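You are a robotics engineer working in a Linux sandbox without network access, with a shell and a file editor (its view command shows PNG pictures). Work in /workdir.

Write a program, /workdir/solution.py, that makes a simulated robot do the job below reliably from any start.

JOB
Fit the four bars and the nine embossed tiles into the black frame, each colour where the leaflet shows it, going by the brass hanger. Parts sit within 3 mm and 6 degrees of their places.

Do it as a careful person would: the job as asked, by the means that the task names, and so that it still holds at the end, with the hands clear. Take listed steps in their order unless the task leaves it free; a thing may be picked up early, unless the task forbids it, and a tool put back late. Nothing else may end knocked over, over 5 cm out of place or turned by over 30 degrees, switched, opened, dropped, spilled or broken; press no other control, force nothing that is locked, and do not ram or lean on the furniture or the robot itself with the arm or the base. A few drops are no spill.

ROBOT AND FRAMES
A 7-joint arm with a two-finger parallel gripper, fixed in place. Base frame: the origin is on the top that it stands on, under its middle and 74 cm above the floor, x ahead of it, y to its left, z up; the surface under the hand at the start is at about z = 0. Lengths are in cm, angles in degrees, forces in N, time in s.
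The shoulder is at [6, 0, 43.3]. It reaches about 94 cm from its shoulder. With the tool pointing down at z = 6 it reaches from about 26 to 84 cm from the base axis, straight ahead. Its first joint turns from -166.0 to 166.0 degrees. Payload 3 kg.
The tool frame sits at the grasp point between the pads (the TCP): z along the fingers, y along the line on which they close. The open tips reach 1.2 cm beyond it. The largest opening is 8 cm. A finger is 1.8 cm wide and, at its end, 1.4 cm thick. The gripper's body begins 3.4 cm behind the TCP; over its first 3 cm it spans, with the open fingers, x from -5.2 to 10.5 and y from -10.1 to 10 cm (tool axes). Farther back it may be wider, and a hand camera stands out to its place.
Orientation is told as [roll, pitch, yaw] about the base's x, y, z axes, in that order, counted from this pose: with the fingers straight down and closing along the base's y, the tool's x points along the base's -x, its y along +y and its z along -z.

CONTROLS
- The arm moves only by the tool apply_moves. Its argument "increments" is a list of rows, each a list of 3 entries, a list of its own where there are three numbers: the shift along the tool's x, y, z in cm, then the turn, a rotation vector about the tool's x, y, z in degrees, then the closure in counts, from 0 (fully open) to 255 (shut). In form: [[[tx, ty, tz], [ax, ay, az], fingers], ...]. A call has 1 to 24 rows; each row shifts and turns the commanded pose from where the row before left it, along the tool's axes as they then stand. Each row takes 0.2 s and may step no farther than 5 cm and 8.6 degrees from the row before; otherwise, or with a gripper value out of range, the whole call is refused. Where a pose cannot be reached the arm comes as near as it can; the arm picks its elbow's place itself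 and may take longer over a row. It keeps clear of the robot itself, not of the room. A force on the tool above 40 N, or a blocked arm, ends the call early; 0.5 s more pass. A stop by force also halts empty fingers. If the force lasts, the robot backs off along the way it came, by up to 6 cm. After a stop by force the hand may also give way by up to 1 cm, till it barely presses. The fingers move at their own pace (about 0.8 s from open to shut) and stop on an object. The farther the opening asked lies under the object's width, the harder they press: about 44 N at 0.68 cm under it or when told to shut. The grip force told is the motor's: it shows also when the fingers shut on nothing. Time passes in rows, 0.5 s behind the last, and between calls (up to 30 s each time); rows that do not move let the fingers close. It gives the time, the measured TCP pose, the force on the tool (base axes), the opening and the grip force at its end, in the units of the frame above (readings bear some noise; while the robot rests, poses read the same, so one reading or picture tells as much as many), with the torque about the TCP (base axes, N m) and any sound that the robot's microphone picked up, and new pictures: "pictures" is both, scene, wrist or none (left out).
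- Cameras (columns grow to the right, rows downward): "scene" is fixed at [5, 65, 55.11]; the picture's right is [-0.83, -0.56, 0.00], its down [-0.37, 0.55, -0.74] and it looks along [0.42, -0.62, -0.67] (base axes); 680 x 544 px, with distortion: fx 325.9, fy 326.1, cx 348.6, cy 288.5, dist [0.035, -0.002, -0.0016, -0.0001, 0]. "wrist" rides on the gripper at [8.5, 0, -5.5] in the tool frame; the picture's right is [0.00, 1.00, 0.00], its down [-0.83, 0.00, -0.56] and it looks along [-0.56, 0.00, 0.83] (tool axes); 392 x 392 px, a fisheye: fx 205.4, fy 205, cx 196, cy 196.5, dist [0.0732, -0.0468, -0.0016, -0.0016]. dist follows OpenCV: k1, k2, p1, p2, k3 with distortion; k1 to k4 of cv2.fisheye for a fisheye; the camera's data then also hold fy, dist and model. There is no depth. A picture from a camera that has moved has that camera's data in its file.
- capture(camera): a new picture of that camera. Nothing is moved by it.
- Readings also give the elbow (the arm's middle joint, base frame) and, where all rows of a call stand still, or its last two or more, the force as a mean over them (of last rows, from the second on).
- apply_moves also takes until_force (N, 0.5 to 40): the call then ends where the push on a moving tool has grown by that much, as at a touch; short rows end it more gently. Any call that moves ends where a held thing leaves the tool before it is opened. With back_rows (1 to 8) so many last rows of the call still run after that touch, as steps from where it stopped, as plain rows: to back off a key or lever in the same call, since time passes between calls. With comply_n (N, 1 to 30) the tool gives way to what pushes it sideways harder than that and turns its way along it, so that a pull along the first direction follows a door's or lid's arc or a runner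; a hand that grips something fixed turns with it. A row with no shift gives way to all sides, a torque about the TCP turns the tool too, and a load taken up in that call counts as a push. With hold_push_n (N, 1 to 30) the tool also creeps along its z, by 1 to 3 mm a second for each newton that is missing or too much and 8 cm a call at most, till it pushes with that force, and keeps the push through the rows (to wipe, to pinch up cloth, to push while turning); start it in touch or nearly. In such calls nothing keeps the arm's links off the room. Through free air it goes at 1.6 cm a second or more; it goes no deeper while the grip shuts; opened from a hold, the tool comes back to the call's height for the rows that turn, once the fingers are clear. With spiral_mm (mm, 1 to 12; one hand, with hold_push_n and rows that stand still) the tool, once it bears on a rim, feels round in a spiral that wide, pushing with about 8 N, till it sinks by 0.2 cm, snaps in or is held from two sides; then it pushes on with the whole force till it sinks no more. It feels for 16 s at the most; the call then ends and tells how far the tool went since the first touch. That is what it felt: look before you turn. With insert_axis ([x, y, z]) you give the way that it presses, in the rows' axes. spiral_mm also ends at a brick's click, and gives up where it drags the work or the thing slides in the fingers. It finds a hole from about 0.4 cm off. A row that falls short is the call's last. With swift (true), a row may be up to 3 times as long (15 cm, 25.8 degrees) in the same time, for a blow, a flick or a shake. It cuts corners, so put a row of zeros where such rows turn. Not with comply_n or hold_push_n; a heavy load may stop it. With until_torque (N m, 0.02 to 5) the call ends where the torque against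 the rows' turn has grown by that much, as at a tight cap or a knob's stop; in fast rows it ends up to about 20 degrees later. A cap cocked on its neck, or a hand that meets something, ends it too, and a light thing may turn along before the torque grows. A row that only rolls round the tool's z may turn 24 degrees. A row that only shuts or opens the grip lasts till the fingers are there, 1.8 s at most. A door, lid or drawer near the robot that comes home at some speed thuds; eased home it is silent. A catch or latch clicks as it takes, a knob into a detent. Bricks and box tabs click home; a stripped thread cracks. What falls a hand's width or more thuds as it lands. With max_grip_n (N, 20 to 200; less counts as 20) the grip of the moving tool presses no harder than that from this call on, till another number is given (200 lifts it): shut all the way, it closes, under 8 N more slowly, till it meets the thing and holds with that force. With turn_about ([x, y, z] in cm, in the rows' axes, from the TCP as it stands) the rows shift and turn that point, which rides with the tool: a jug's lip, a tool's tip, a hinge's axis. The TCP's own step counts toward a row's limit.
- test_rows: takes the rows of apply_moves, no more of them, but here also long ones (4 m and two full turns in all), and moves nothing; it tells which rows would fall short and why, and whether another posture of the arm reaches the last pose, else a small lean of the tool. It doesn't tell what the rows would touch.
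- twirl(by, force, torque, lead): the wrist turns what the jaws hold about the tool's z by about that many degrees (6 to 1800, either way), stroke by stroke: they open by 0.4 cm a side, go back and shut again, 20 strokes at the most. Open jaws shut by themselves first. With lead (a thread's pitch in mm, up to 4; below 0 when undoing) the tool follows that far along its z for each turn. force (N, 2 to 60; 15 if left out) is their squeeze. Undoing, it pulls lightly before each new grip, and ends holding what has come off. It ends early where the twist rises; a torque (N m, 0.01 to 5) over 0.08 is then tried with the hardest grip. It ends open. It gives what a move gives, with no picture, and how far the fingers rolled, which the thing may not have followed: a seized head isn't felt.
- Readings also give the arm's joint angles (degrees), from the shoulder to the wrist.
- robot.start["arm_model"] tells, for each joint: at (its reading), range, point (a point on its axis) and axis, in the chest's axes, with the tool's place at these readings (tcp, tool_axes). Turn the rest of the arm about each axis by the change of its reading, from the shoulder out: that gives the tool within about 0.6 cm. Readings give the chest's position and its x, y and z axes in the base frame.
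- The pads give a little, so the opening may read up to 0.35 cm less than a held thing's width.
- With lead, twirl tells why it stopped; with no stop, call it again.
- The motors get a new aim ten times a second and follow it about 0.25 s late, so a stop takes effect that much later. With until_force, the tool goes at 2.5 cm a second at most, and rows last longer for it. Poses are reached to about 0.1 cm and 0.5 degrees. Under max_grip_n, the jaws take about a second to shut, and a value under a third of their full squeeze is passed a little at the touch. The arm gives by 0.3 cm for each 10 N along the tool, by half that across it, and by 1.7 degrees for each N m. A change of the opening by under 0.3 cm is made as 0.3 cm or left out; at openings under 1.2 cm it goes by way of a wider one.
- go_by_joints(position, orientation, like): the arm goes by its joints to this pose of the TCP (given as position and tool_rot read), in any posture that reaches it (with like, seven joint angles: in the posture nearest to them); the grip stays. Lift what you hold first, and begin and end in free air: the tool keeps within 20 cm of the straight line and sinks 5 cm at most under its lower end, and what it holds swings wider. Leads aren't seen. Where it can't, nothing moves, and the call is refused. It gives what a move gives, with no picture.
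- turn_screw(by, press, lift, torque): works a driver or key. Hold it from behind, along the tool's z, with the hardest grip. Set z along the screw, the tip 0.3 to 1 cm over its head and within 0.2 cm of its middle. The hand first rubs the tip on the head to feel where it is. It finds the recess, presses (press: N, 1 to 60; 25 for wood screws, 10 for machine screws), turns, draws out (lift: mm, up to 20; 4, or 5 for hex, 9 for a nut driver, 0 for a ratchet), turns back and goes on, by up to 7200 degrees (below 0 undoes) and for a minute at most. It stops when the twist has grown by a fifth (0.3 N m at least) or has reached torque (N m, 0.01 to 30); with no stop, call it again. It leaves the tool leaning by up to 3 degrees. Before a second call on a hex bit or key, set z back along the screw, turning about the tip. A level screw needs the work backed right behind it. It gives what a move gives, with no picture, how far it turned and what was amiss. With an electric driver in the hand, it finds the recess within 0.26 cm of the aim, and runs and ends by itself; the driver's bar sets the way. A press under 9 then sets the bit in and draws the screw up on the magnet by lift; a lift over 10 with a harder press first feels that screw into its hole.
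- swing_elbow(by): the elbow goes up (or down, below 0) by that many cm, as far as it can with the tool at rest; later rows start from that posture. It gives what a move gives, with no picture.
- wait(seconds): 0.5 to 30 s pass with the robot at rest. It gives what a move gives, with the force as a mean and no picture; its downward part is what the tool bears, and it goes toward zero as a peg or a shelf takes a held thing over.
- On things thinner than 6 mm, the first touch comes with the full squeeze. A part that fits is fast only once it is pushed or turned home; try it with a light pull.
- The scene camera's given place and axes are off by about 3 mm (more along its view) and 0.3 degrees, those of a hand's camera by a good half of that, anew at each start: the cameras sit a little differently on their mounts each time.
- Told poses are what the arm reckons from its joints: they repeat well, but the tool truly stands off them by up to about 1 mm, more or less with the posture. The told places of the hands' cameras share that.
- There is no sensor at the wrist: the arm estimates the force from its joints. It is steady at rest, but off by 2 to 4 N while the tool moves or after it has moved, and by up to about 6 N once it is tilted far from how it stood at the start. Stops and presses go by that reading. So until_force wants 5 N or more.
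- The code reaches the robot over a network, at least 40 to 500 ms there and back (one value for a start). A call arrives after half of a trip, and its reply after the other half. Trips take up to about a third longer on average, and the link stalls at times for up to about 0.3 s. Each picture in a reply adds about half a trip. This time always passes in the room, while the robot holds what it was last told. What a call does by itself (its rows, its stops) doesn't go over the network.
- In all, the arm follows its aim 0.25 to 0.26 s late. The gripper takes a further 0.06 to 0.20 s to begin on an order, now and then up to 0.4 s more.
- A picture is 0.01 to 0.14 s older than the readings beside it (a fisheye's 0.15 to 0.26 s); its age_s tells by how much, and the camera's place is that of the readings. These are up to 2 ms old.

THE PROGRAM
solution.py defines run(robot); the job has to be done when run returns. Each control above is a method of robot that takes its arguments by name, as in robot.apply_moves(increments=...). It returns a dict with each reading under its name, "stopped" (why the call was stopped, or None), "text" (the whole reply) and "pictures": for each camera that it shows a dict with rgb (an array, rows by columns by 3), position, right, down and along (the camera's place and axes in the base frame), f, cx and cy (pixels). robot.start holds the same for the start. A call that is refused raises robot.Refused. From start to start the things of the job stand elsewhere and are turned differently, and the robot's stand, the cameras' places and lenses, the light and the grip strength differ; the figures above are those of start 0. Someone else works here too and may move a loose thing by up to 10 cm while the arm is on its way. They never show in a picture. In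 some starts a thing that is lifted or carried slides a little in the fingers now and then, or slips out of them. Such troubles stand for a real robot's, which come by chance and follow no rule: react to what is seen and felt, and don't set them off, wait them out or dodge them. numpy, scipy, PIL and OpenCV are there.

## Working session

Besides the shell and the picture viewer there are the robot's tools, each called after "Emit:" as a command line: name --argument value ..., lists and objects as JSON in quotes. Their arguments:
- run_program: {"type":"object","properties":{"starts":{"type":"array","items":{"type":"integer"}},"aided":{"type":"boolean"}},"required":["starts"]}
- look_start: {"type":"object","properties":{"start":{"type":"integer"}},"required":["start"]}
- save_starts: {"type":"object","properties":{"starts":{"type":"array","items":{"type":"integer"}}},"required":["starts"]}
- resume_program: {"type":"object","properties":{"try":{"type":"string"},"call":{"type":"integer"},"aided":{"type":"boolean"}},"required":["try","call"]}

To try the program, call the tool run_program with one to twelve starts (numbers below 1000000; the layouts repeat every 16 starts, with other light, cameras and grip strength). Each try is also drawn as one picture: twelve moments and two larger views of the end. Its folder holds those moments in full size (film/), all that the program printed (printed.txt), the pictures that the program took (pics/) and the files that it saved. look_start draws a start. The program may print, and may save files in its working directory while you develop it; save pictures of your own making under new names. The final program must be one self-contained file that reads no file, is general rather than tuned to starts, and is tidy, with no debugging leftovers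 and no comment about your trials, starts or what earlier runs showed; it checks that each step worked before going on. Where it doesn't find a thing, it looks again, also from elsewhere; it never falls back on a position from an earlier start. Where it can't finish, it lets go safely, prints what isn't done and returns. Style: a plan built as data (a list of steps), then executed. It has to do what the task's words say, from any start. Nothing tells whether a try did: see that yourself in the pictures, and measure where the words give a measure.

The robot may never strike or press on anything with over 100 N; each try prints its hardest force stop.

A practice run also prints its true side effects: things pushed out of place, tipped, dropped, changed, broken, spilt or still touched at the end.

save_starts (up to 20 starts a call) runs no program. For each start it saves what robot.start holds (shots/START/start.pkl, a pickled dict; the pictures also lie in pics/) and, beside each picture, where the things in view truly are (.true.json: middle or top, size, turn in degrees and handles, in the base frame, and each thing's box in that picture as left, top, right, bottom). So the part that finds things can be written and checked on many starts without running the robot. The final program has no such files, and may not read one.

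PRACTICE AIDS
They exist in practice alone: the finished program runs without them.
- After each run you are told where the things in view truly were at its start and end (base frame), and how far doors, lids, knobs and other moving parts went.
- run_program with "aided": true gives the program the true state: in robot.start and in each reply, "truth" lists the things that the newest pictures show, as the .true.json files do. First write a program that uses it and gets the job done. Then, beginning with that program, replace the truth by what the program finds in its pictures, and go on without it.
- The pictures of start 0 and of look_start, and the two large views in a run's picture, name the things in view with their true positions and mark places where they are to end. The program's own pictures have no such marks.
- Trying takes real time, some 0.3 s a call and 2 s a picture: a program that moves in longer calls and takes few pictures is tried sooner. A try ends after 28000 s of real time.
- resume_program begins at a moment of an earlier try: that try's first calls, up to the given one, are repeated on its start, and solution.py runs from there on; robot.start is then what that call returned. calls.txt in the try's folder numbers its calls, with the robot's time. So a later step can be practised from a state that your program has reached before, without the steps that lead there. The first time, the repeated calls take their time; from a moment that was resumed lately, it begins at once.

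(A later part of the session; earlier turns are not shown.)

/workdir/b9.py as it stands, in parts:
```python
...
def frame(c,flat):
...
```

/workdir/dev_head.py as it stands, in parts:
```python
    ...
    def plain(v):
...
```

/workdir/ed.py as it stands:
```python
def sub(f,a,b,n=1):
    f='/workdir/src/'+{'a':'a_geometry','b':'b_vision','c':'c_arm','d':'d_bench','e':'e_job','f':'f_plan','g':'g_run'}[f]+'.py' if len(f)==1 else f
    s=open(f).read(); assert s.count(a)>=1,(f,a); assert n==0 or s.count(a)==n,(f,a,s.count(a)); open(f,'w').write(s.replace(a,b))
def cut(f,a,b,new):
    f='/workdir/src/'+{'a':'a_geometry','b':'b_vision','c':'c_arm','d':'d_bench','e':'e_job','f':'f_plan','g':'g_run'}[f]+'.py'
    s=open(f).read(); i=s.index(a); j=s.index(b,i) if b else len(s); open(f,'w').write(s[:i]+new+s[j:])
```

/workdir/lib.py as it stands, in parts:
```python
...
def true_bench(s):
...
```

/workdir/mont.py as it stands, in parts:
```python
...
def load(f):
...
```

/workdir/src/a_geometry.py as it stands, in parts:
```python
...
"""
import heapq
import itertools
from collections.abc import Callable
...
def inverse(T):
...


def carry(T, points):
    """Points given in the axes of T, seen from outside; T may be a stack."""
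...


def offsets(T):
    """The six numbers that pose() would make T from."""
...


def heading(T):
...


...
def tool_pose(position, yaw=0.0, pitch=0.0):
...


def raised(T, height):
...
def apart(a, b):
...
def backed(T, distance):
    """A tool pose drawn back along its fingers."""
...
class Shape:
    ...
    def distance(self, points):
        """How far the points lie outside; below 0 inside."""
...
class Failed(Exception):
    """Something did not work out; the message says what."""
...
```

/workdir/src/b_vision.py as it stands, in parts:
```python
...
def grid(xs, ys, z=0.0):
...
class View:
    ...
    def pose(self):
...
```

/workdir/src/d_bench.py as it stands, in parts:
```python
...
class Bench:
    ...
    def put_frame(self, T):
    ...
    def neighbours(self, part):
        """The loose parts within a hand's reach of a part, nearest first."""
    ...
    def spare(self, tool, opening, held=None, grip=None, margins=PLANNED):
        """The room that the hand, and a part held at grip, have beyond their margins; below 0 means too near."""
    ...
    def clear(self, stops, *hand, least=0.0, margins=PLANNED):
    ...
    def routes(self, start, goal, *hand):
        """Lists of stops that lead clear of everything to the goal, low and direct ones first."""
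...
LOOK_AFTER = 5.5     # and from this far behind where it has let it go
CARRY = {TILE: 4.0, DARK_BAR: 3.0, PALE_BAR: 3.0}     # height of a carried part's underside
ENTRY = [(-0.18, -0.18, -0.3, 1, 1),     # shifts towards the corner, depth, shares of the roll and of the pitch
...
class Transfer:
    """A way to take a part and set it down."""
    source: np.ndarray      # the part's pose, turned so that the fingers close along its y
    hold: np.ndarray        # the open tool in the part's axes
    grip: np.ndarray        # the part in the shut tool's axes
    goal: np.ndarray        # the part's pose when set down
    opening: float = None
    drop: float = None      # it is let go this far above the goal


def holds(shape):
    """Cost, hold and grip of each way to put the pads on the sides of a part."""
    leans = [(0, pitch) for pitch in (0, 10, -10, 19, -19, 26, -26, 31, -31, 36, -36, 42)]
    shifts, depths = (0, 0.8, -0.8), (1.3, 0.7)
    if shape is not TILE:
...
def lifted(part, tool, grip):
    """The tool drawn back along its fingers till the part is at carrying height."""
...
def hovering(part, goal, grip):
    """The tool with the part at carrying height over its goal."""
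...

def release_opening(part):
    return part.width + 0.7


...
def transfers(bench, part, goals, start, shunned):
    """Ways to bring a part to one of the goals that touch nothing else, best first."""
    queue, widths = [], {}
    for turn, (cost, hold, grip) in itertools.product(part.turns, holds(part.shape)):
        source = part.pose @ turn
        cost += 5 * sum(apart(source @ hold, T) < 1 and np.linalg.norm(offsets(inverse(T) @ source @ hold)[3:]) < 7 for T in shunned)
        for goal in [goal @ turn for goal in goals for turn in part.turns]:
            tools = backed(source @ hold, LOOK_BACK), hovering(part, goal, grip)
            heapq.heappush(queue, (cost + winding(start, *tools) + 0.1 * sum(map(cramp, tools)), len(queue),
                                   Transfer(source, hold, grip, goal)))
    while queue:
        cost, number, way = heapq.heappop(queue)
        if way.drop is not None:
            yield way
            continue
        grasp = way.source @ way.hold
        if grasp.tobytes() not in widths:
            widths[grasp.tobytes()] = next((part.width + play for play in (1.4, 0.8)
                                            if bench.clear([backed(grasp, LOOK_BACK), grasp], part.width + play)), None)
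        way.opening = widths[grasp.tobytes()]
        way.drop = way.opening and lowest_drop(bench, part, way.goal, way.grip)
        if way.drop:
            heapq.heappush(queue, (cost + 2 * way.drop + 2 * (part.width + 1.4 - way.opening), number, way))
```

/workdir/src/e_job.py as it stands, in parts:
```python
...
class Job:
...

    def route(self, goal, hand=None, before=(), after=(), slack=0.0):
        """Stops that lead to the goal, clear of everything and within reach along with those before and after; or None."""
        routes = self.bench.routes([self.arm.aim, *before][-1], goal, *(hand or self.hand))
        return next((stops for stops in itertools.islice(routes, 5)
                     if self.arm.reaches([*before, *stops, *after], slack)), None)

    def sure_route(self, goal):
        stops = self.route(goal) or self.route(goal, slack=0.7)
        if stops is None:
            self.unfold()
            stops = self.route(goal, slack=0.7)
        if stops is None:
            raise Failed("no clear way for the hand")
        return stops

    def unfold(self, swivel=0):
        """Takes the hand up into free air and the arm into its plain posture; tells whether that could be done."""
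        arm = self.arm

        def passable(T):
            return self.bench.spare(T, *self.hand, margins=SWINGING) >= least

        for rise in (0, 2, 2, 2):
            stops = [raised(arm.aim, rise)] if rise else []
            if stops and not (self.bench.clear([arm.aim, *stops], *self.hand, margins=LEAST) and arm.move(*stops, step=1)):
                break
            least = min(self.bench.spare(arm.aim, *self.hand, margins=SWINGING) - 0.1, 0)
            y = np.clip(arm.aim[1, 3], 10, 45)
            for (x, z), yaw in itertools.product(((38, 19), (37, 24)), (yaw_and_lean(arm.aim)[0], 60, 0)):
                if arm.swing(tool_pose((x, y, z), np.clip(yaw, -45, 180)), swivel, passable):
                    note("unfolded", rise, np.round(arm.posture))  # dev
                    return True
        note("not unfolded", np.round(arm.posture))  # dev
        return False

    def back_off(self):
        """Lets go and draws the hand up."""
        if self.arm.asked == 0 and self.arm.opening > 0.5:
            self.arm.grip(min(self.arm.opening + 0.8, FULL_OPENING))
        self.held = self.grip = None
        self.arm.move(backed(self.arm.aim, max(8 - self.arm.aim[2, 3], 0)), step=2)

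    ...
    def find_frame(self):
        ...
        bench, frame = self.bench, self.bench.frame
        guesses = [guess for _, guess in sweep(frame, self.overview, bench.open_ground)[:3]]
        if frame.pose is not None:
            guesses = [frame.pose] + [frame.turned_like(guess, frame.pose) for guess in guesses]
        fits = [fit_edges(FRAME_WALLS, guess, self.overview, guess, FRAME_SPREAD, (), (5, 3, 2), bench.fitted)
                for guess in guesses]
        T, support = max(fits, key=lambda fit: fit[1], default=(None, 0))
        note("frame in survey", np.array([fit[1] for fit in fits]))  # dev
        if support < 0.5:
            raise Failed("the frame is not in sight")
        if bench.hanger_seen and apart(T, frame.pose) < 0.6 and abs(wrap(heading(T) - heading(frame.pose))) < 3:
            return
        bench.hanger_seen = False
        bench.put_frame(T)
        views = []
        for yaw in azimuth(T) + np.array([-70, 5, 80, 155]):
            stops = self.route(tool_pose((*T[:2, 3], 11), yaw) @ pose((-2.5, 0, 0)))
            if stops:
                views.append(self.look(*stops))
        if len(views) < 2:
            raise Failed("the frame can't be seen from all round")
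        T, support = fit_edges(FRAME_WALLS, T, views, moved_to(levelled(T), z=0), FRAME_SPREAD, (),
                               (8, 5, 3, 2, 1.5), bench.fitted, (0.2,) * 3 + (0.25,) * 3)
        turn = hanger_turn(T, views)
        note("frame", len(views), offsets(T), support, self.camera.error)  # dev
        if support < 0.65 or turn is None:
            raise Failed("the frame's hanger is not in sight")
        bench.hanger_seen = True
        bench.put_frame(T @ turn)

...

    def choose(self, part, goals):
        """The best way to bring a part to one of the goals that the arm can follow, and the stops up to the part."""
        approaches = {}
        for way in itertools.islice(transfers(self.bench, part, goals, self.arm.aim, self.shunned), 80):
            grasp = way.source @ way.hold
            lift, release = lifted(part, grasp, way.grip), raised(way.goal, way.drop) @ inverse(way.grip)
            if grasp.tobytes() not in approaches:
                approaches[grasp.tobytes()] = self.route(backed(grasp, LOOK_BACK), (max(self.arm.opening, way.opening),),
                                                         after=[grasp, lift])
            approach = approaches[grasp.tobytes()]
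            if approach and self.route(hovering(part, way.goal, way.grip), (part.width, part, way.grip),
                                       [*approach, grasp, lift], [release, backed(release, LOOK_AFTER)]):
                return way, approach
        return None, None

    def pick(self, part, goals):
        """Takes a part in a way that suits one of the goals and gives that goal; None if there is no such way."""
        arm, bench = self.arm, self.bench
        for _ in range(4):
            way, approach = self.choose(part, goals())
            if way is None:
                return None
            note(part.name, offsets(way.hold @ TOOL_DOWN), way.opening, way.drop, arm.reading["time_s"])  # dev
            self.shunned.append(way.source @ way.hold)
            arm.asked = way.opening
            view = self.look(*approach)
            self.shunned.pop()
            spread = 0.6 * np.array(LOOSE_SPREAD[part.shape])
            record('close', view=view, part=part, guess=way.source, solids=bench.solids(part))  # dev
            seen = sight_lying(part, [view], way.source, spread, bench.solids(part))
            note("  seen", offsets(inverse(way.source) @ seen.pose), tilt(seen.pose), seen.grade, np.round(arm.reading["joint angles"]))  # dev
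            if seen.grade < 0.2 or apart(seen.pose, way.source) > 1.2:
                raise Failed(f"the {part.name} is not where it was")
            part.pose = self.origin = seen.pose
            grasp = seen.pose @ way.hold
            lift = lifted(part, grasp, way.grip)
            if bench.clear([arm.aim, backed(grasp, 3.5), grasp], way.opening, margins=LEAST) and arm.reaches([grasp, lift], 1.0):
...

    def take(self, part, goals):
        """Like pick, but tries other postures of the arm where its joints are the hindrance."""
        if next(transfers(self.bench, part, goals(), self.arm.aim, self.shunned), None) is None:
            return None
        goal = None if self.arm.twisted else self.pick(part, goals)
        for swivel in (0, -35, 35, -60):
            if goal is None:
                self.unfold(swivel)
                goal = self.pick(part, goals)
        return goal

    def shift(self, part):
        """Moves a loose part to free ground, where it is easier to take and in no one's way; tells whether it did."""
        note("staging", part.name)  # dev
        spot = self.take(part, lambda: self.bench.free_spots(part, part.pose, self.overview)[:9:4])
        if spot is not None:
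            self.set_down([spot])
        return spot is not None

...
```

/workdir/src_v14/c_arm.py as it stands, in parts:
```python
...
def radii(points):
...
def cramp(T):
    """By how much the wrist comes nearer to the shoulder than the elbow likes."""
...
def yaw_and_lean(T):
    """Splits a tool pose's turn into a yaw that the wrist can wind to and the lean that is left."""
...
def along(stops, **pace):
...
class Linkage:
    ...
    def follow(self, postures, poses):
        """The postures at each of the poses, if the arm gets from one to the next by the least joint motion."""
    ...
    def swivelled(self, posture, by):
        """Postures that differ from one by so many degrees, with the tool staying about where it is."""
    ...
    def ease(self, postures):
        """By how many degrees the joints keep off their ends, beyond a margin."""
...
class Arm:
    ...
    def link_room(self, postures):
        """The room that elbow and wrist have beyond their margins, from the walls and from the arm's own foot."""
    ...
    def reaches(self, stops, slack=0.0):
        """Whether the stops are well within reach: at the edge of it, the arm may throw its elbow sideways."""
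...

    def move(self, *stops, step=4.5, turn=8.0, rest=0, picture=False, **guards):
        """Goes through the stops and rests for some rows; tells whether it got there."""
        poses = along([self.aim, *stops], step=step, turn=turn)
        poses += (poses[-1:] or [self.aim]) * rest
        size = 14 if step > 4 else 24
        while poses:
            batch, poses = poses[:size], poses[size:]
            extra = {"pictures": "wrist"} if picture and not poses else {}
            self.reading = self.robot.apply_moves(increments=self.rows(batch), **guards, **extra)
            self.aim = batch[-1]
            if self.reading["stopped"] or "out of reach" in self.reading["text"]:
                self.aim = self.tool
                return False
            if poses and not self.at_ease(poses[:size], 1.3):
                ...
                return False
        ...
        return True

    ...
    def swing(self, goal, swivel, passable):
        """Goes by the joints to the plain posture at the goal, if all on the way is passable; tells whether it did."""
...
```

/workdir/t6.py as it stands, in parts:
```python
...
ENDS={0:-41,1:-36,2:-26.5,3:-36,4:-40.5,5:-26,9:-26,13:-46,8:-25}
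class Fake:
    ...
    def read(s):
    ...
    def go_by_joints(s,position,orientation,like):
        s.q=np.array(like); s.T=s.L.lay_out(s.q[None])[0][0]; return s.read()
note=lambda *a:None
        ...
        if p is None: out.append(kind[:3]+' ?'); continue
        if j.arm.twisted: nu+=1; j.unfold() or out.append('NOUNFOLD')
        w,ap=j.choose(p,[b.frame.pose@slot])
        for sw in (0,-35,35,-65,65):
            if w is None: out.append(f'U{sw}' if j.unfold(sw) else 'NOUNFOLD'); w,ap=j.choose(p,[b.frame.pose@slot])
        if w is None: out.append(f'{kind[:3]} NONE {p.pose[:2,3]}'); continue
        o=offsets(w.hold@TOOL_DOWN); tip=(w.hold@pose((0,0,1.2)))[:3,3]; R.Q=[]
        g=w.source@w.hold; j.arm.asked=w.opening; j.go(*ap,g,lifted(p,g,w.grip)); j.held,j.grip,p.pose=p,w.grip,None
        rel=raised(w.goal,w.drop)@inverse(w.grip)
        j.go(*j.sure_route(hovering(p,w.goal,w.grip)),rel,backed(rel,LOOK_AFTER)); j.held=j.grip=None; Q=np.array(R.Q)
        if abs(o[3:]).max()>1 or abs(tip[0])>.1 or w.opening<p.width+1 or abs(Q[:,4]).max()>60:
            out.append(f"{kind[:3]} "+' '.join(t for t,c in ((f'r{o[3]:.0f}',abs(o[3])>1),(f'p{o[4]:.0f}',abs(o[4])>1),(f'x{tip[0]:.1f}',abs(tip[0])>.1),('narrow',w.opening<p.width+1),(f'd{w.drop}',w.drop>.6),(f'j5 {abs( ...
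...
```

```bash
cd /workdir && python3 - <<'EOF'
from ed import *
sub('e','''        if support < 0.5:
            raise Failed("the frame is not in sight")''','''        if support < 0.6:
            raise Failed("the frame is not in sight")''')
sub('e','if support < 0.65 or turn is None','if support < 0.72 or turn is None')
sub('e','''            spread = 0.6 * np.array(LOOSE_SPREAD[part.shape])
''','''            spread = np.multiply(LOOSE_SPREAD[part.shape], (0.6, 0.6, 0.6, 0.8, 0.8, 0.6))
''')
sub('t6.py','''        if w is None: out.append(f'{kind[:3]} NONE {p.pose[:2,3]}'); continue
''','''        if w is None:
            spots=[pose((x,y,1.1)) for x in (32,34,36) for y in np.arange(-10,20,2) if b.gap(grid(x+np.arange(-4,5),y+np.arange(-4,5),1.6).reshape(-1,3))>1.4][:9:4]
            for sw in (0,-35,35,-60):
                if w is None: j.unfold(sw); w,ap=j.choose(p,spots)
            out.append(f'{kind[:3]} NONE {p.pose[:2,3]} '+(f'staged sw{sw} {offsets(w.hold@TOOL_DOWN)}' if w else f'NOT STAGED {len(spots)} ways {sum(1 for _ in transfers(b,p,spots,j.arm.aim,[]))}'))
            p.slot=slot; b.put_frame(b.frame.pose); continue
''')
EOF
export OMP_NUM_THREADS=1;  (python3 t6.py 1 13 > o1.txt 2>&1 & python3 t6.py 14 > o2.txt 2>&1; wait); cat o1.txt o2.txt; grep -E 'teal|pink|staging|unfold' runs/013_start14/notes.txt | tail -22 | cut -c1-150
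```

```text
1 43s u2 dar j5 65 | pal p19 x5.4 | yel p10 | blu p19 | gre p42 x0.8 | pin p36 | pur p19 j5 64 | U0 | U-35 | U35 | U-65 | U65 | tea NONE [19.  -0.6] staged sw-60 [ -0.62   0.     1.32   0.   -31.     0.  ]
13 69s u5 pal p10 | blu p10 | gre p10 x0.8 d0.9 | U0 | U-35 | U35 | U-65 | U65 | pin NONE [22.6 -8.2] NOT STAGED 0 ways 0 | U0 | U-35 | pur p10 x0.8 d0.9 j5 68 | tea p26 | ora p-10 d0.9
14 51s u6 dar j5 61 | dar p10 | pal j5 66 | yel p19 j5 75 | blu p10 | gre p42 x0.8 | U0 | U-35 | U35 | U-65 | U65 | pin NONE [17.1  7.2] NOT STAGED 3 ways 13 | pur p26 | U0 | U-35 | U35 | U-65 | U65 | tea NONE [17.3 -0.4] NOT STAGED 3 ways 7
 263     teal tile [17.44 -0.42  1.9  -0.   -0.    1.75] [1.02]
 264     unfolded 0 [ 55.  24.  -0. 127.   0.  30.  34.]
 313     unfolded 0 [ 44.  12.   0. 148.  -0.  21.  37.]
 314     unfolded 0 [ 66.  12. -20. 147.  11.  21.  28.]
 315     unfolded 0 [ 22.  12.  20. 147. -12.  22.  45.]
 316     unfolded 0 [ 84.  15. -36. 147.  22.  23.  21.]
 316     staging teal tile
 317     unfolded 0 [ 44.  12.   0. 148.  -1.  21.  37.]
 318     unfolded 0 [ 66.  12. -20. 148.  12.  21.  28.]
 320     teal tile [ -1.42   0.     1.32   0.   -31.     0.  ] 5.4 0.05 579.1
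 331 Trouble at 'fit the teal tile': stopped in row 3: the held thing left the tool; the commanded pose is now the measured one
 343     teal tile [24.94  0.16  1.9  -0.    0.    3.53] [0.9]
 345     teal tile [ 0.39  0.    1.24  0.   19.    0.  ] 5.4 0.5 624.6
 350 Trouble at 'fit the teal tile': stopped in row 7: the force on the tool changed by as much as was asked; the commanded pose now lies on the row's
 359     teal tile [24.18  5.59  1.9  -0.   -0.    4.  ] [0.81]
 361     teal tile [ 0.39  0.    1.24  0.   19.    0.  ] 5.4 0.5 658.4
 382       seat teal tile [-0.21 -0.06 -0.   -1.71  5.03 -1.26] 0.76
 395       press teal tile 0.24
 426       seat teal tile [-0.05 -0.03  0.07 -0.86  1.42  0.98] 0.62
 426       seat pink tile [-0.03  0.08 -0.51  0.67 -7.18 -0.74] 0.89
 426       seat pink tile [ 0.05  0.08 -0.04  0.02  1.03  0.28] 0.64
 433     unfolded 0 [ 39.   8.   0. 153.  -0.  19.  31.]
```

```bash
cd /workdir && grep -E 'pink tile \[.*\] [45]\.|staging|unfold' runs/013_start14/notes.txt | head -20 | cut -c1-150; cat > t21.py <<'EOF'
import sys; args=sys.argv[1:]; sys.argv=sys.argv[:1]
exec(open('t6.py').read())
s=int(args[0]); kind=args[1]; gone=args[2].split(',')
st=pickle.load(open(f'shots/{s}/start.pkl','rb')); R=Fake(st); j=Job(R); b=true_bench(s); j.bench=b; j.arm.room=b.room
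r=ENDS.get(s,b.frame.pose[1,3]-58); b.ends=(r,r+120)
for p in b.parts:
    if p.kind in gone: p.pose=None
p=next(p for p in b.parts if p.kind==kind); print(offsets(p.pose),[(q.kind,q.pose[:2,3]) for q in b.neighbours(p)])
j.go(tool_pose((35,12,25),0,12)); j.go(tool_pose((36,20,17)))
for turn,(cost,hold,grip) in itertools.product(p.turns,holds(TILE)):
    g=p.pose@turn@hold; stops=[backed(g,6),g]; sp=min(b.spare(T,4.8) for T in along(stops,step=1)+stops[:1])
    if sp>-.6:
        body=carry(g,HAND_POINTS); res=[]
        for sw in (0,-35,35,-60,60):
            q=j.arm.linkage.plain(stops[0],sw)[None]; Q=np.concatenate([q,*j.arm.linkage.follow(q,along(stops,step=1))])
            res.append((round(float(j.arm.linkage.ease(Q)),1),round(float(j.arm.link_room(Q)),1)))
        print(round(heading(p.pose@turn)),offsets(hold@TOOL_DOWN)[[0,2,4]],'spare %.2f stand %.2f foot %.2f gap %.2f'%(sp,STAND.distance(body).min(),radii(body).min(),b.gap(body,p)),res)
EOF
python3 t21.py 14 teal dark,pale,red,blue,yellow,green,silver,pink,purple;  python3 t21.py 14 pink dark,pale,red,blue,yellow,green
```

```text
  41     unfolded 0 [ 39.   8.   1. 153.  -1.  18. -56.]
 118     unfolded 0 [  35.    7.    3.  155.   -2.   18. -141.]
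 188     unfolded 0 [ 38.   8.   2. 153.  -0.  19. -57.]
 213     pink tile [ -0.62   0.     1.32   0.   -31.     0.  ] 5.4 0.7 378.4
 264     unfolded 0 [ 55.  24.  -0. 127.   0.  30.  34.]
 313     unfolded 0 [ 44.  12.   0. 148.  -0.  21.  37.]
 314     unfolded 0 [ 66.  12. -20. 147.  11.  21.  28.]
 315     unfolded 0 [ 22.  12.  20. 147. -12.  22.  45.]
 316     unfolded 0 [ 84.  15. -36. 147.  22.  23.  21.]
 316     staging teal tile
 317     unfolded 0 [ 44.  12.   0. 148.  -1.  21.  37.]
 318     unfolded 0 [ 66.  12. -20. 148.  12.  21.  28.]
 433     unfolded 0 [ 39.   8.   0. 153.  -0.  19.  31.]
[ 17.3  -0.4   1.9   0.    0.  -89. ] []
-179 [ -1.33   1.3  -26.  ] spare -0.59 stand 1.38 foot 10.31 gap 3.11 [(-2.6, -0.7), (-1.8, 0.0), (-1.5, -2.4), (-21.2, 2.2), (0.2, -3.0)]
-179 [ -1.42   1.32 -31.  ] spare 0.13 stand 2.12 foot 11.03 gap 2.20 [(1.4, 1.3), (0.0, 2.0), (2.3, -0.2), (-17.4, 3.6), (3.6, -1.0)]
-179 [ -0.71   1.33 -36.  ] spare -0.43 stand 2.07 foot 10.97 gap 1.27 [(4.3, 2.6), (0.9, 3.1), (5.2, 1.2), (-13.8, 4.3), (6.4, 0.4)]
-179 [ -1.51   1.33 -36.  ] spare -0.43 stand 2.86 foot 11.76 gap 1.27 [(5.5, 3.4), (1.2, 3.9), (6.3, 2.0), (-13.0, 5.0), (7.5, 1.2)]
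[ 17.1   7.2   1.9   0.    0.  -89. ] [('teal', array([17.3, -0.4]))]
1 [ 1.6   1.33 42.  ] spare -0.57 stand 1.17 foot 10.33 gap 1.37 [(11.5, 7.0), (13.3, 8.3), (11.0, 6.4), (14.6, 9.2), (11.9, 6.0)]
-179 [ -0.53   1.3  -26.  ] spare -0.52 stand 0.38 foot 10.57 gap 1.87 [(-1.2, 0.9), (-18.7, 4.4), (-2.4, -0.4), (-28.4, 5.2), (-1.9, -0.4)]
-179 [ -1.33   1.3  -26.  ] spare 0.25 stand 1.18 foot 11.31 gap 1.53 [(-0.3, 1.4), (-14.8, 4.9), (-1.3, 0.3), (-26.0, 5.8), (-0.8, 0.1)]
-179 [ -0.62   1.32 -31.  ] spare 0.19 stand 1.13 foot 11.26 gap 1.09 [(2.3, 2.5), (-9.1, 5.1), (1.5, 1.4), (-18.6, 6.4), (2.0, 1.2)]
-179 [  0.18   1.32 -31.  ] spare -0.52 stand 0.38 foot 10.53 gap 1.71 [(1.3, 1.9), (-11.5, 4.8), (0.4, 0.7), (-20.4, 6.0), (0.8, 0.7)]
-179 [ -1.42   1.32 -31.  ] spare -0.25 stand 1.92 foot 11.99 gap 0.65 [(3.3, 3.1), (-7.0, 5.5), (2.6, 2.2), (-16.9, 6.8), (3.2, 1.7)]
-179 [ -0.71   1.33 -36.  ] spare -0.43 stand 1.87 foot 11.92 gap 0.90 [(6.1, 4.2), (-3.4, 6.1), (5.5, 3.4), (-12.5, 7.2), (6.1, 3.0)]
-179 [  0.09   1.33 -36.  ] spare -0.43 stand 1.09 foot 11.20 gap 1.27 [(5.1, 3.5), (-5.0, 5.6), (4.4, 2.6), (-13.9, 6.7), (4.9, 2.4)]
```

```bash
cd /workdir && cat >> t21.py <<'EOF'
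print('---')
spots=[pose((32,y,1.1)) for y in (0,)]
for sw in (0,-35,35,-60):
    j.unfold(sw); print('swivel',sw,offsets(j.arm.aim@TOOL_DOWN),j.arm.posture)
    seen=set()
    for way in transfers(b,p,spots,j.arm.aim,[]):
        g=way.source@way.hold
        if g.tobytes() in seen: continue
        seen.add(g.tobytes()); lift=lifted(p,g,way.grip); print('  ',offsets(way.hold@TOOL_DOWN)[[0,4]],yaw_and_lean(g)[0])
        for stops in itertools.islice(b.routes(j.arm.aim,backed(g,6),8),3):
            P=along([j.arm.aim,*stops,g,lift]); Q=np.array(list(j.arm.linkage.follow(j.arm.linkage.swivelled(j.arm.posture,(-7,0,7)),P)))
            e=[j.arm.linkage.ease(q) for q in Q]; k=np.argmin(e); print('      ',len(stops),len(P),k,'ease %.1f link %.1f'%(e[k],min(j.arm.link_room(q) for q in Q)),Q[k,1].round())
EOF
python3 t21.py 14 teal dark,pale,red,blue,yellow,green,silver,pink,purple | sed -n '/---/,$p';  python3 t21.py 14 pink dark,pale,red,blue,yellow,green | sed -n '/---/,$p' | head -24
```

```text
---
swivel 0 [38. 20. 19.  0.  0.  0.] [ 32.01   3.8    0.   160.07  -0.    16.13  32.01]
   [ -1.42 -31.  ] 181.00000000000003
       2 33 29 ease -55.4 link -1.8 [  31.   50.  -36.  144. -133.  -35.  -52.]
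       4 38 31 ease -70.7 link 0.1 [  24.   54.  -29.  121. -149.  -47.  -31.]
       4 38 32 ease -59.1 link -3.0 [  32.   55.  -38.  131. -137.  -45.  -44.]
swivel -35 [38. 20. 19. -0. -0. -0.] [ 56.92   4.18 -23.46 160.01   5.96  16.23  27.78]
   [ -1.42 -31.  ] 181.00000000000003
       2 33 13 ease -0.5 link -2.5 [  4.  32.   7. 171. -16. -29. -50.]
       4 38 36 ease -2.2 link -4.8 [ -64.   48.   29.  161.  -85.   40. -125.]
       4 38 15 ease -5.6 link -5.7 [ 11.  33.   7. 174.  -9. -34. -43.]
swivel 35 [38. 20. 19.  0.  0. -0.] [  7.1    4.18  23.47 160.01  -5.97  16.23  36.25]
   [ -1.42 -31.  ] 181.00000000000003
       2 33 23 ease -44.3 link -0.4 [ 51.  68. -52. 154. -88. -67. -52.]
       4 38 27 ease -41.5 link 1.3 [  45.   67.  -52.  133. -106.  -65.  -44.]
       4 37 26 ease -52.6 link -2.6 [ 55.  75. -56. 144. -93. -74. -49.]
swivel -60 [38. 20. 19. -0. -0. -0.] [ 74.53   5.12 -39.74 159.86  11.57  16.51  23.8 ]
   [ -1.42 -31.  ] 181.00000000000003
       2 33 11 ease -1.4 link -1.0 [ -8.  35.  32. 168.  22. -29. -63.]
       4 38 20 ease -23.8 link -7.6 [-34.  32.  28. 167. -18.  -8. -99.]
       4 38 13 ease -45.6 link -0.9 [ -1.  37.  31. 172.  24. -35. -51.]
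---
swivel 0 [38. 20. 19.  0.  0.  0.] [ 32.01   3.8    0.   160.07  -0.    16.13  32.01]
   [ -0.62 -31.  ] 181.00000000000003
       2 33 29 ease -51.0 link -1.5 [  39.   48.  -30.  145. -129.  -36.  -42.]
       4 38 32 ease -59.2 link -2.0 [  38.   53.  -31.  129. -137.  -46.  -32.]
       3 34 29 ease -57.1 link -1.5 [  37.   44.  -28.  145. -136.  -35.  -36.]
   [ -1.33 -26.  ] 181.0
       4 37 31 ease -59.1 link -1.4 [  37.   48.  -30.  133. -137.  -40.  -33.]
       2 32 28 ease -48.9 link -1.3 [  38.   43.  -29.  149. -127.  -31.  -45.]
       5 37 30 ease -64.9 link -1.4 [  34.   44.  -27.  133. -143.  -39.  -27.]
swivel -35 [38. 20. 19. -0. -0. -0.] [ 56.92   4.18 -23.46 160.01   5.96  16.23  27.78]
   [ -0.62 -31.  ] 181.00000000000003
       2 33 14 ease -0.8 link -1.4 [  7.  32.   8. 170. -17. -29. -51.]
       4 38 16 ease -4.2 link -0.9 [ 13.  33.   8. 172. -11. -33. -45.]
       3 34 16 ease -0.4 link -1.4 [ -1.  28.   8. 172. -31. -24. -58.]
   [ -1.33 -26.  ] 181.0
       4 37 35 ease -6.1 link -1.4 [ -39.   47.   24.  161.  -89.   25. -104.]
       2 32 30 ease -3.2 link -1.5 [ -29.   45.   18.  161.  -86.   19. -105.]
       5 37 35 ease -7.1 link -1.4 [ -42.   48.   26.  161.  -90.   28. -104.]
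swivel 35 [38. 20. 19.  0.  0. -0.] [  7.1    4.18  23.47 160.01  -5.97  16.23  36.25]
   [ -0.62 -31.  ] 181.00000000000003
       2 33 24 ease -41.8 link -0.2 [ 60.  64. -49. 154. -88. -64. -47.]
       4 37 27 ease -48.1 link -1.5 [ 61.  70. -53. 142. -96. -70. -43.]
       3 34 23 ease -36.8 link -0.2 [ 57.  57. -49. 156. -90. -59. -42.]
```

```bash
cd /workdir && python3 - <<'EOF'
from ed import *
sub('a','import heapq\n','import copy\nimport heapq\n')
sub('c','''    def move(self, *stops''','''    def imagined(self, T, swivel):
        """The arm as it would stand after a swing to T, for forecasts only."""
        other = copy.copy(self)
        other.aim, other.reading = T, {"joint angles": self.linkage.plain(T, swivel)}
        other.reaches = other.at_ease
        return other

    def move(self, *stops''')
sub('d','''    drop: float = None      # it is let go this far above the goal
''','''    drop: float = None      # it is let go this far above the goal
    cost: float = None

    @property
    def grasp(self):
        return self.source @ self.hold
''')
sub('d','''        if way.drop is not None:
            yield way
            continue
        grasp = way.source @ way.hold
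''','''        if way.drop is not None:
            way.cost = cost
            yield way
            continue
        grasp = way.grasp
''')
sub('d','''def release_opening(part):''','''def ready_pose(bench, grasp):
    """A pose in free air that is turned like a grasp; None if there is none."""
    places = [(x, np.clip(grasp[1, 3] + y, bench.ends[0] + 20, bench.ends[1] - 20), z)
              for y in (0, 10, -10) for x, z in ((36, 16), (36, 21), (40, 21), (32, 16))]
    poses = (pose(place - grasp[:3, 3]) @ grasp for place in places)
    return next((T for T in poses if cramp(T) == 0 and bench.spare(T, FULL_OPENING, margins=SWINGING) > 0), None)


def release_opening(part):''')
sub('d','''CARRY = {''','''SWING_TOLLS = {None: 0, 0: 1.5, -35: 3, 35: 3, -60: 4.5}      # the cost of first swinging the elbow to that swivel
CARRY = {''')
cut('e','    def route(self','    def sure_route','''    def route(self, goal, hand=None, before=(), after=(), slack=0.0, arm=None):
        """Stops that lead to the goal, clear of everything and within reach along with those before and after; or None."""
        arm = arm or self.arm
        routes = self.bench.routes([arm.aim, *before][-1], goal, *(hand or self.hand))
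        return next((stops for stops in itertools.islice(routes, 5) if arm.reaches([*before, *stops, *after], slack)), None)

''')
cut('e','    def unfold','    def back_off','''    def unfold(self, goal=None, swivel=0):
        """Swings the hand up to a goal, or anywhere in free air, and the arm into a plain posture; tells whether it did."""
        arm = self.arm

        def passable(T):
            return self.bench.spare(T, *self.hand, margins=SWINGING) >= least

        goals = [goal] if goal is not None else [
            tool_pose((x, np.clip(arm.aim[1, 3], 10, 45), z), yaw) for x, z in ((38, 19), (37, 24))
            for yaw in (np.clip(yaw_and_lean(arm.aim)[0], -45, 180), 60, 0)]
        for rise in (0, 2, 2, 2):
            stops = [raised(arm.aim, rise)]
            if rise and not (arm.aim[2, 3] < 20 and self.bench.clear([arm.aim, *stops], *self.hand, margins=LEAST)
                             and arm.move(*stops, step=1)):
                break
            least = min(self.bench.spare(arm.aim, *self.hand, margins=SWINGING) - 0.1, 0)
            if any(arm.swing(T, swivel, passable) for T in goals):
                note("unfolded", rise, swivel, offsets(arm.aim @ TOOL_DOWN).round(), np.round(arm.posture))  # dev
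                return True
        note("not unfolded", np.round(arm.posture))  # dev
        return goal is not None and self.unfold() and arm.swing(goal, swivel, passable)

''')
cut('e','    def choose','    def pick','''    def approach(self, arm, part, way, known):
        """The stops up to a part, if the arm can follow them and the whole transfer after them; else None."""
        lift, release = lifted(part, way.grasp, way.grip), raised(way.goal, way.drop) @ inverse(way.grip)
        key = np.r_[arm.posture, way.grasp.ravel()].tobytes()
        if key not in known:
            known[key] = self.route(backed(way.grasp, LOOK_BACK), (max(self.arm.opening, way.opening),),
                                    after=[way.grasp, lift], arm=arm)
        return known[key] and self.route(hovering(part, way.goal, way.grip), (part.width, part, way.grip), [
            *known[key], way.grasp, lift], [release, backed(release, LOOK_AFTER)], arm=arm) and known[key]

    def choose(self, part, goals):
        """The best way to bring a part to one of the goals, and the stops up to the part; or None twice.

        Where the joints are the hindrance, the arm swings into a better posture for it."""
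        arm, known, swings = self.arm, {}, 0
        streams = itertools.tee(itertools.islice(transfers(self.bench, part, goals, arm.aim, self.shunned), 60), len(SWING_TOLLS))
        options = [zip(ways, itertools.repeat(swivel)) for ways, swivel in zip(streams, SWING_TOLLS)]
        for way, swivel in heapq.merge(*options, key=lambda option: option[0].cost + SWING_TOLLS[option[1]] + (
                2 if option[1] is None and arm.twisted else 0)):
            if swivel is not None:
                ready = ready_pose(self.bench, way.grasp)
                if swings > 3 or ready is None or not self.approach(arm.imagined(ready, swivel), part, way, known):
                    continue
                swings += 1
                self.unfold(ready, swivel)
            if stops := self.approach(arm, part, way, known):
                return way, stops
        return None, None

''')
cut('e','    def take(self','    def shift','')
sub('e','self.take(part','self.pick(part',2)
sub('e','self.shunned.append(way.source @ way.hold)','self.shunned.append(way.grasp)')
cut('t6.py'.replace('t6.py','e'),'XXXX','YYYY','') if 0 else None
s=open('t6.py').read()
i=s.index("        if j.arm.twisted: nu+=1"); k=s.index("        o=offsets(w.hold")
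s=s[:i]+'''        R.sw=0; w,ap=j.choose(p,[b.frame.pose@slot])
        if w is None:
            spots=[pose((x,y,1.1)) for x in (32,34,36,30,28) for y in np.arange(-20,50,2) if b.gap(grid(x+np.arange(-3,4),y+np.arange(-3,4),1.6).reshape(-1,3))>1.4][:9:4]
            w,ap=j.choose(p,spots)
            out.append(f'{kind[:3]} NONE {p.pose[:2,3]} '+(f'staged {offsets(w.hold@TOOL_DOWN)}' if w else f'NOT STAGED {len(spots)} ways {sum(1 for _ in transfers(b,p,spots,j.arm.aim,[]))}'))
            p.slot=slot; b.put_frame(b.frame.pose); continue
        nu+=R.sw
        if R.sw>1 or R.sw and abs(R.q[2])>5: out.append(f'U{R.sw}:{R.q[2]:.0f}')
'''+s[k:]
s=s.replace("        s.q=np.array(like);","        s.sw+=1; s.q=np.array(like);")
open('t6.py','w').write(s)
EOF
export OMP_NUM_THREADS=1 && (python3 t6.py 0 1 2 3 4 5 6 7 > o1.txt 2>&1 & python3 t6.py 8 9 10 11 12 13 14 15 > o2.txt 2>&1; wait); cat o1.txt o2.txt
```

```text
0 18s u3 blu p10 j5 65 | gre p26 | pin p-26 | tea p36 j5 74 | U1:8 | ora p10 d0.9
1 25s u1 dar j5 65 | pal p19 x5.4 | yel p10 | blu p19 j5 63 | gre p42 x0.8 | pin p36 | pur p19 j5 67 | tea NONE [19.  -0.6] staged [ -0.62   0.     1.32   0.   -31.     0.  ]
2 21s u1 yel p19 | gre p-26 | pin p-19 | sil d0.9 j5 75 | pur p-19 | tea p-26 d0.9
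3 15s u4 dar j5 60 | blu p10 | gre p19 | pin p-26 j5 80 | pur p-10 | tea p-26 d0.9
4 17s u2 blu p10 | gre p26 | pin p-31 | pur p-19 | tea p42 j5 65
5 30s u4 yel p-10 | gre p-31 | pin p-19 | pur p-10 | tea p-26 d0.9
6 80s u2 pal p-10 | yel NONE [27.4  0.7] NOT STAGED 3 ways 572 | gre NONE [19.8  1.1] staged [ 1.6   0.    1.33  0.   42.    0.  ] | pin p31 j5 76 | pur p10 | tea p31
7 22s u4 dar x5.4 | yel p10 | gre p-26 | pin p-10 | pur p19 j5 77 | tea p26
8 18s u0 gre p42 | pin p26 | pur p10 | tea p36
9 18s u1 yel p10 | gre p31 | pin p-19 j5 80 | tea p36
10 34s u6 dar j5 76 | yel p10 x0.8 | blu p19 narrow | gre p26 | pin p-26 | pur p19 | tea p-26 d0.9
11 22s u4 blu p10 x-0.8 | U1:9 | gre p-10 | pin p-26 narrow | tea p26 j5 72
12 20s u3 red j5 62 | yel j5 62 | blu p10 | gre p31 | pin p-26 j5 82 | pur p19 | tea p42 x0.8 | ora d0.9 j5 72
13 62s u5 pal p10 | blu p10 | U1:7 | gre p-10 d0.9 | pin NONE [22.6 -8.2] NOT STAGED 3 ways 0 | sil p-10 d0.9 | U1:-42 | pur p10 x0.8 d0.9 j5 63 | tea p26 j5 70 | U1:-17 | ora p10 d0.9
14 24s u7 dar j5 61 | U2:-3 | dar p10 | yel p19 j5 68 | blu p10 | gre p42 x0.8 | U2:25 | pin p-31 | pur p-19 | tea NONE [17.3 -0.4] NOT STAGED 3 ways 6
15 16s u2 blu p19 | gre p26 | pin p-31 j5 77 | pur p-10 | tea p42 j5 63 | ora d0.9 j5 61
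```

```bash
cd /workdir && python3 - <<'EOF'
s=open('t6.py').read()
s=s.replace("        R.sw=0; w,ap","        if os.environ.get('STOP')==kind: exec(open('t6dbg.py').read()); break\n        R.sw=0; w,ap")
open('t6.py','w').write(s)
open('t6dbg.py','w').write('''
print('at',offsets(j.arm.aim@TOOL_DOWN),j.arm.posture,'frame',offsets(b.frame.pose),b.ends,'leaflet',offsets(b.leaflet.pose))
lib.note=note=print
goals=[b.frame.pose@slot] if not os.environ.get('SPOT') else [pose((32,0,1.1))]
def why(arm,stops):
    P=along([arm.aim,*stops]); d=min(len(P)/3,7); Q=np.array(list(arm.linkage.follow(arm.linkage.swivelled(arm.posture,(-d,0,d)),P)))
    e=[arm.linkage.ease(q) for q in Q]; k=np.argmin(e); return f'{k}/{len(P)} ease {e[k]:.1f} link {min(arm.link_room(q) for q in Q):.1f} {Q[k,1].round()}'
for way in itertools.islice(transfers(b,p,goals,j.arm.aim,[]),5):
    g=way.grasp; rd=ready_pose(b,g); print(offsets(way.hold@TOOL_DOWN)[[0,4]],'yaw',round(yaw_and_lean(g)[0]),round(yaw_and_lean(way.goal@inverse(way.grip))[0]),'ready',rd is not None and rd[:3,3])
    if rd is None: continue
    for sw in (0,-35,35):
        a=j.arm.imagined(rd,sw); lift=lifted(p,g,way.grip); rel=raised(way.goal,way.drop)@inverse(way.grip)
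        r=list(itertools.islice(b.routes(rd,backed(g,6),8),2)); r2=list(itertools.islice(b.routes(lift,hovering(p,way.goal,way.grip),4,p,way.grip),2))
        print('   ',sw,[why(a,[*x,g,lift]) for x in r[:1]],[why(a,[*x,g,lift,*y,rel]) for x in r[:1] for y in r2[:1]])
print(j.unfold())
''')
EOF
export OMP_NUM_THREADS=1; (STOP=yellow python3 t6.py 6 > o1.txt 2>&1 & STOP=teal SPOT=1 python3 t6.py 14 > o2.txt 2>&1; wait); cat o1.txt o2.txt
```

```text
at [39.84 37.22  8.7   0.    0.   -1.  ] [ 63.26  35.31 -11.54 131.28  25.76  15.43  29.85] frame [34.35 31.91  0.    0.    0.   -1.  ] (np.float64(-26.088655935815765), np.float64(93.91134406418423)) leaflet [47.15 42.67  0.55  0.26 29.4  -0.98]
[0. 0.] yaw -94 -1 ready [36.   0.7 16. ]
    0 ['7/9 ease -6.7 link -1.9 [  2.  45.   0. 170.   0. -36.  96.]'] ['7/22 ease -6.9 link -1.9 [  2.  45.   0. 170.   0. -36.  96.]']
    -35 ['7/9 ease -13.5 link 0.3 [-27.  52.  28. 167.  34. -41.  58.]'] ['7/22 ease -14.7 link -0.3 [-27.  52.  28. 167.  34. -41.  58.]']
    35 ['3/9 ease -28.8 link -4.6 [ 16.  27. -25. 165. -49. -15. 136.]'] ['3/22 ease -33.7 link -4.6 [ 16.  27. -25. 165. -49. -15. 136.]']
[0. 0.] yaw 86 -1 ready [36.   0.7 16. ]
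    0 ['7/9 ease -6.7 link -1.9 [  2.  45.   0. 170.   0. -36. -84.]'] ['7/21 ease -6.9 link -1.9 [  2.  45.   0. 170.   0. -36. -84.]']
    -35 ['7/9 ease -13.5 link 0.3 [ -27.   52.   28.  167.   34.  -42. -122.]'] ['19/21 ease -29.5 link -0.3 [  1.  61.  49. 119. 102. -43. -75.]']
    35 ['7/9 ease -13.3 link -4.7 [ 30.  52. -28. 167. -34. -41. -47.]'] ['7/21 ease -14.6 link -4.7 [ 30.  52. -28. 167. -34. -41. -47.]']
[ 0.21 10.  ] yaw -94 -1 ready [36.    0.49 16.  ]
    0 ['7/9 ease -61.0 link -11.3 [-60.  66.  44. 165.  45. -46.  25.]'] ['7/22 ease -56.5 link -9.8 [-60.  66.  44. 165.  45. -46.  25.]']
    -35 ['7/9 ease -52.3 link 10.4 [ 13.  36.  -4. 154. 136.  17. -33.]'] ['7/22 ease -53.3 link 10.2 [ 13.  36.  -4. 154. 136.  17. -33.]']
    35 ['7/9 ease -7.9 link -4.4 [-43.  52.  30. 169.  24. -36.  52.]'] ['7/22 ease -8.7 link -5.0 [-43.  52.  30. 169.  24. -36.  52.]']
[0. 0.] yaw 86 179 ready [36.   0.7 16. ]
    0 ['7/9 ease -6.7 link -1.9 [  2.  45.   0. 170.   0. -36. -84.]'] ['7/22 ease -6.9 link -1.9 [  2.  45.   0. 170.   0. -36. -84.]']
    -35 ['7/9 ease -13.5 link 0.3 [ -27.   52.   28.  167.   34.  -42. -122.]'] ['7/22 ease -14.8 link -0.3 [ -27.   52.   28.  167.   34.  -42. -122.]']
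    35 ['7/9 ease -13.3 link -4.7 [ 30.  52. -28. 167. -34. -41. -47.]'] ['7/22 ease -14.6 link -4.7 [ 30.  52. -28. 167. -34. -41. -47.]']
[ 0.21 10.  ] yaw 86 179 ready [36.    0.91 16.  ]
    0 ['7/9 ease -13.1 link -3.1 [ 59.  61. -43. 165. -47. -41. -16.]'] ['20/22 ease -59.4 link -3.4 [ 77.  52. -46. 131. -89. -27. -42.]']
    -35 ['5/9 ease -4.5 link -3.5 [ 47.  29. -34. 177. -20. -20. -51.]'] ['5/22 ease -4.7 link -3.7 [ 47.  29. -34. 177. -20. -20. -51.]']
    35 ['7/9 ease -48.1 link 3.8 [  -8.   36.    3.  153. -131.   15.   40.]'] ['7/22 ease -49.2 link 3.6 [  -8.   36.    3.  153. -131.   15.   40.]']
unfolded 0 0 [38. 37. 19.  0. -0. -1.] [ 49.  17.   0. 139.  -0.  24.  50.]
True
6 5s u1 pal p-10
at [  23.19   31.57    8.64  -28.73   -1.51 -171.69] [  20.02   30.45   29.85  150.85   -6.94   16.61 -130.91] frame [26.95 26.53  0.    0.    0.    6.  ] (np.float64(-31.467943501123973), np.float64(88.53205649887603)) leaflet [41.35 25.03  0.55 -0.26 29.4   0.98]
[ -1.42 -31.  ] yaw 181 180 ready [36.   -0.38 16.  ]
    0 ['3/7 ease 1.4 link 1.3 [   0.   21.   -1.  171.   -2.   19. -180.]'] ['3/11 ease 1.4 link 1.3 [   0.   21.   -1.  171.   -2.   19. -180.]']
    -35 ['5/7 ease -4.4 link 2.1 [   8.   38.    2.  168.   32.    6. -204.]'] ['5/11 ease -5.4 link 2.0 [   8.   38.    2.  168.   32.    6. -204.]']
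    35 ['3/7 ease 2.3 link -0.6 [ -20.   22.   10.  170.  -26.   21. -163.]'] ['3/11 ease 2.2 link -0.7 [ -20.   22.   10.  170.  -26.   21. -163.]']
[ -1.42 -31.  ] yaw 181 90 ready [36.   -0.38 16.  ]
    0 ['3/7 ease 1.4 link 1.3 [   0.   21.   -1.  171.   -2.   19. -180.]'] ['3/20 ease 1.4 link -3.6 [   0.   21.   -1.  171.   -2.   19. -180.]']
    -35 ['5/7 ease -4.4 link 2.1 [   8.   38.    2.  168.   32.    6. -204.]'] ['19/20 ease -8.7 link 1.9 [ -15.   36.    4.  151.   91.   28. -194.]']
    35 ['3/7 ease 2.3 link -0.6 [ -20.   22.   10.  170.  -26.   21. -163.]'] ['3/20 ease 2.1 link -4.7 [ -20.   22.   10.  170.  -26.   21. -163.]']
[ -1.42 -31.  ] yaw 181 -90 ready [36.   -0.38 16.  ]
    0 ['3/7 ease 1.4 link 1.3 [   0.   21.   -1.  171.   -2.   19. -180.]'] []
    -35 ['5/7 ease -4.4 link 2.1 [   8.   38.    2.  168.   32.    6. -204.]'] []
    35 ['3/7 ease 2.3 link -0.6 [ -20.   22.   10.  170.  -26.   21. -163.]'] []
unfolded 0 0 [ 38.  32.  19.   0.   0. 180.] [  45.   12.   -0.  147.   -0.   21. -135.]
True
14 17s u7 dar j5 61 | U2:-3 | dar p10 | yel p19 j5 68 | blu p10 | gre p42 x0.8 | U2:25 | pin p-31 | pur p-19
```

```bash
cd /workdir && python3 - <<'EOF'
from ed import *
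cut('e','    def choose','    def pick','''    def choose(self, part, goals):
        """The best way to bring a part to one of the goals, and the stops up to the part; or None twice.

        Where the joints are the hindrance, the arm swings into a better posture for it."""
        arm, known, stances, swings = self.arm, {}, {}, 0
        tolls = {None: 2 * arm.twisted, **SWING_TOLLS}
        streams = itertools.tee(itertools.islice(transfers(self.bench, part, goals, arm.aim, self.shunned), 240), len(tolls))
        options = [zip(ways, itertools.repeat(swivel)) for ways, swivel in zip(streams, tolls)]
        for way, swivel in heapq.merge(*options, key=lambda option: option[0].cost + tolls[option[1]]):
            if swivel is not None:
                key = way.grasp.tobytes(), swivel
                if key not in stances:
                    ready = ready_pose(self.bench, way.grasp)
                    stances[key] = ready is not None and arm.imagined(ready, swivel)
                if swings > 3 or not stances[key] or not self.approach(stances[key], part, way, known):
                    continue
                swings += 1
                self.unfold(stances.pop(key).aim, swivel)
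                stances[key] = None
            if stops := self.approach(arm, part, way, known):
                return way, stops
        return None, None

''')
sub('d','{None: 0, 0: 1.5,','{0: 1.5,')
sub('e','''                self.unfold(stances.pop(key).aim, swivel)
''','''                self.unfold(stances[key].aim, swivel)
''')
sub('t6.py','>1.4][:9:4]','>1.4]; spots=sorted(spots,key=lambda T:apart(T,p.pose)+3*abs(T[0,3]-32))[:9:4]')
EOF
export OMP_NUM_THREADS=1 && (python3 t6.py 1 6 > o1.txt 2>&1 & python3 t6.py 13 14 > o2.txt 2>&1; wait); cat o1.txt o2.txt
```

```text
1 24s u1 dar j5 65 | pal p19 x5.4 | yel p10 | blu p19 j5 63 | gre p42 x0.8 | pin p36 | pur p19 j5 67 | tea NONE [19.  -0.6] staged [ -0.62   0.     1.32   0.   -31.     0.  ]
6 82s u2 pal p-10 | U1:-39 | yel p31 d0.7 j5 69 | gre NONE [19.8  1.1] staged [ 1.6   0.    1.33  0.   42.    0.  ] | pin p26 j5 80 | pur p10 j5 61 | tea p31 j5 65
13 65s u5 pal p10 | blu p10 | U1:7 | gre p-10 d0.9 | pin NONE [22.6 -8.2] NOT STAGED 3 ways 0 | sil p-10 d0.9 | U1:-42 | pur p10 x0.8 d0.9 j5 63 | tea p26 j5 70 | U1:-17 | ora p10 d0.9
14 25s u7 dar j5 61 | U2:-3 | dar p10 | yel p19 j5 68 | blu p10 | gre p42 x0.8 | U2:25 | pin p-31 | pur p-19 | tea NONE [17.3 -0.4] NOT STAGED 3 ways 6
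```

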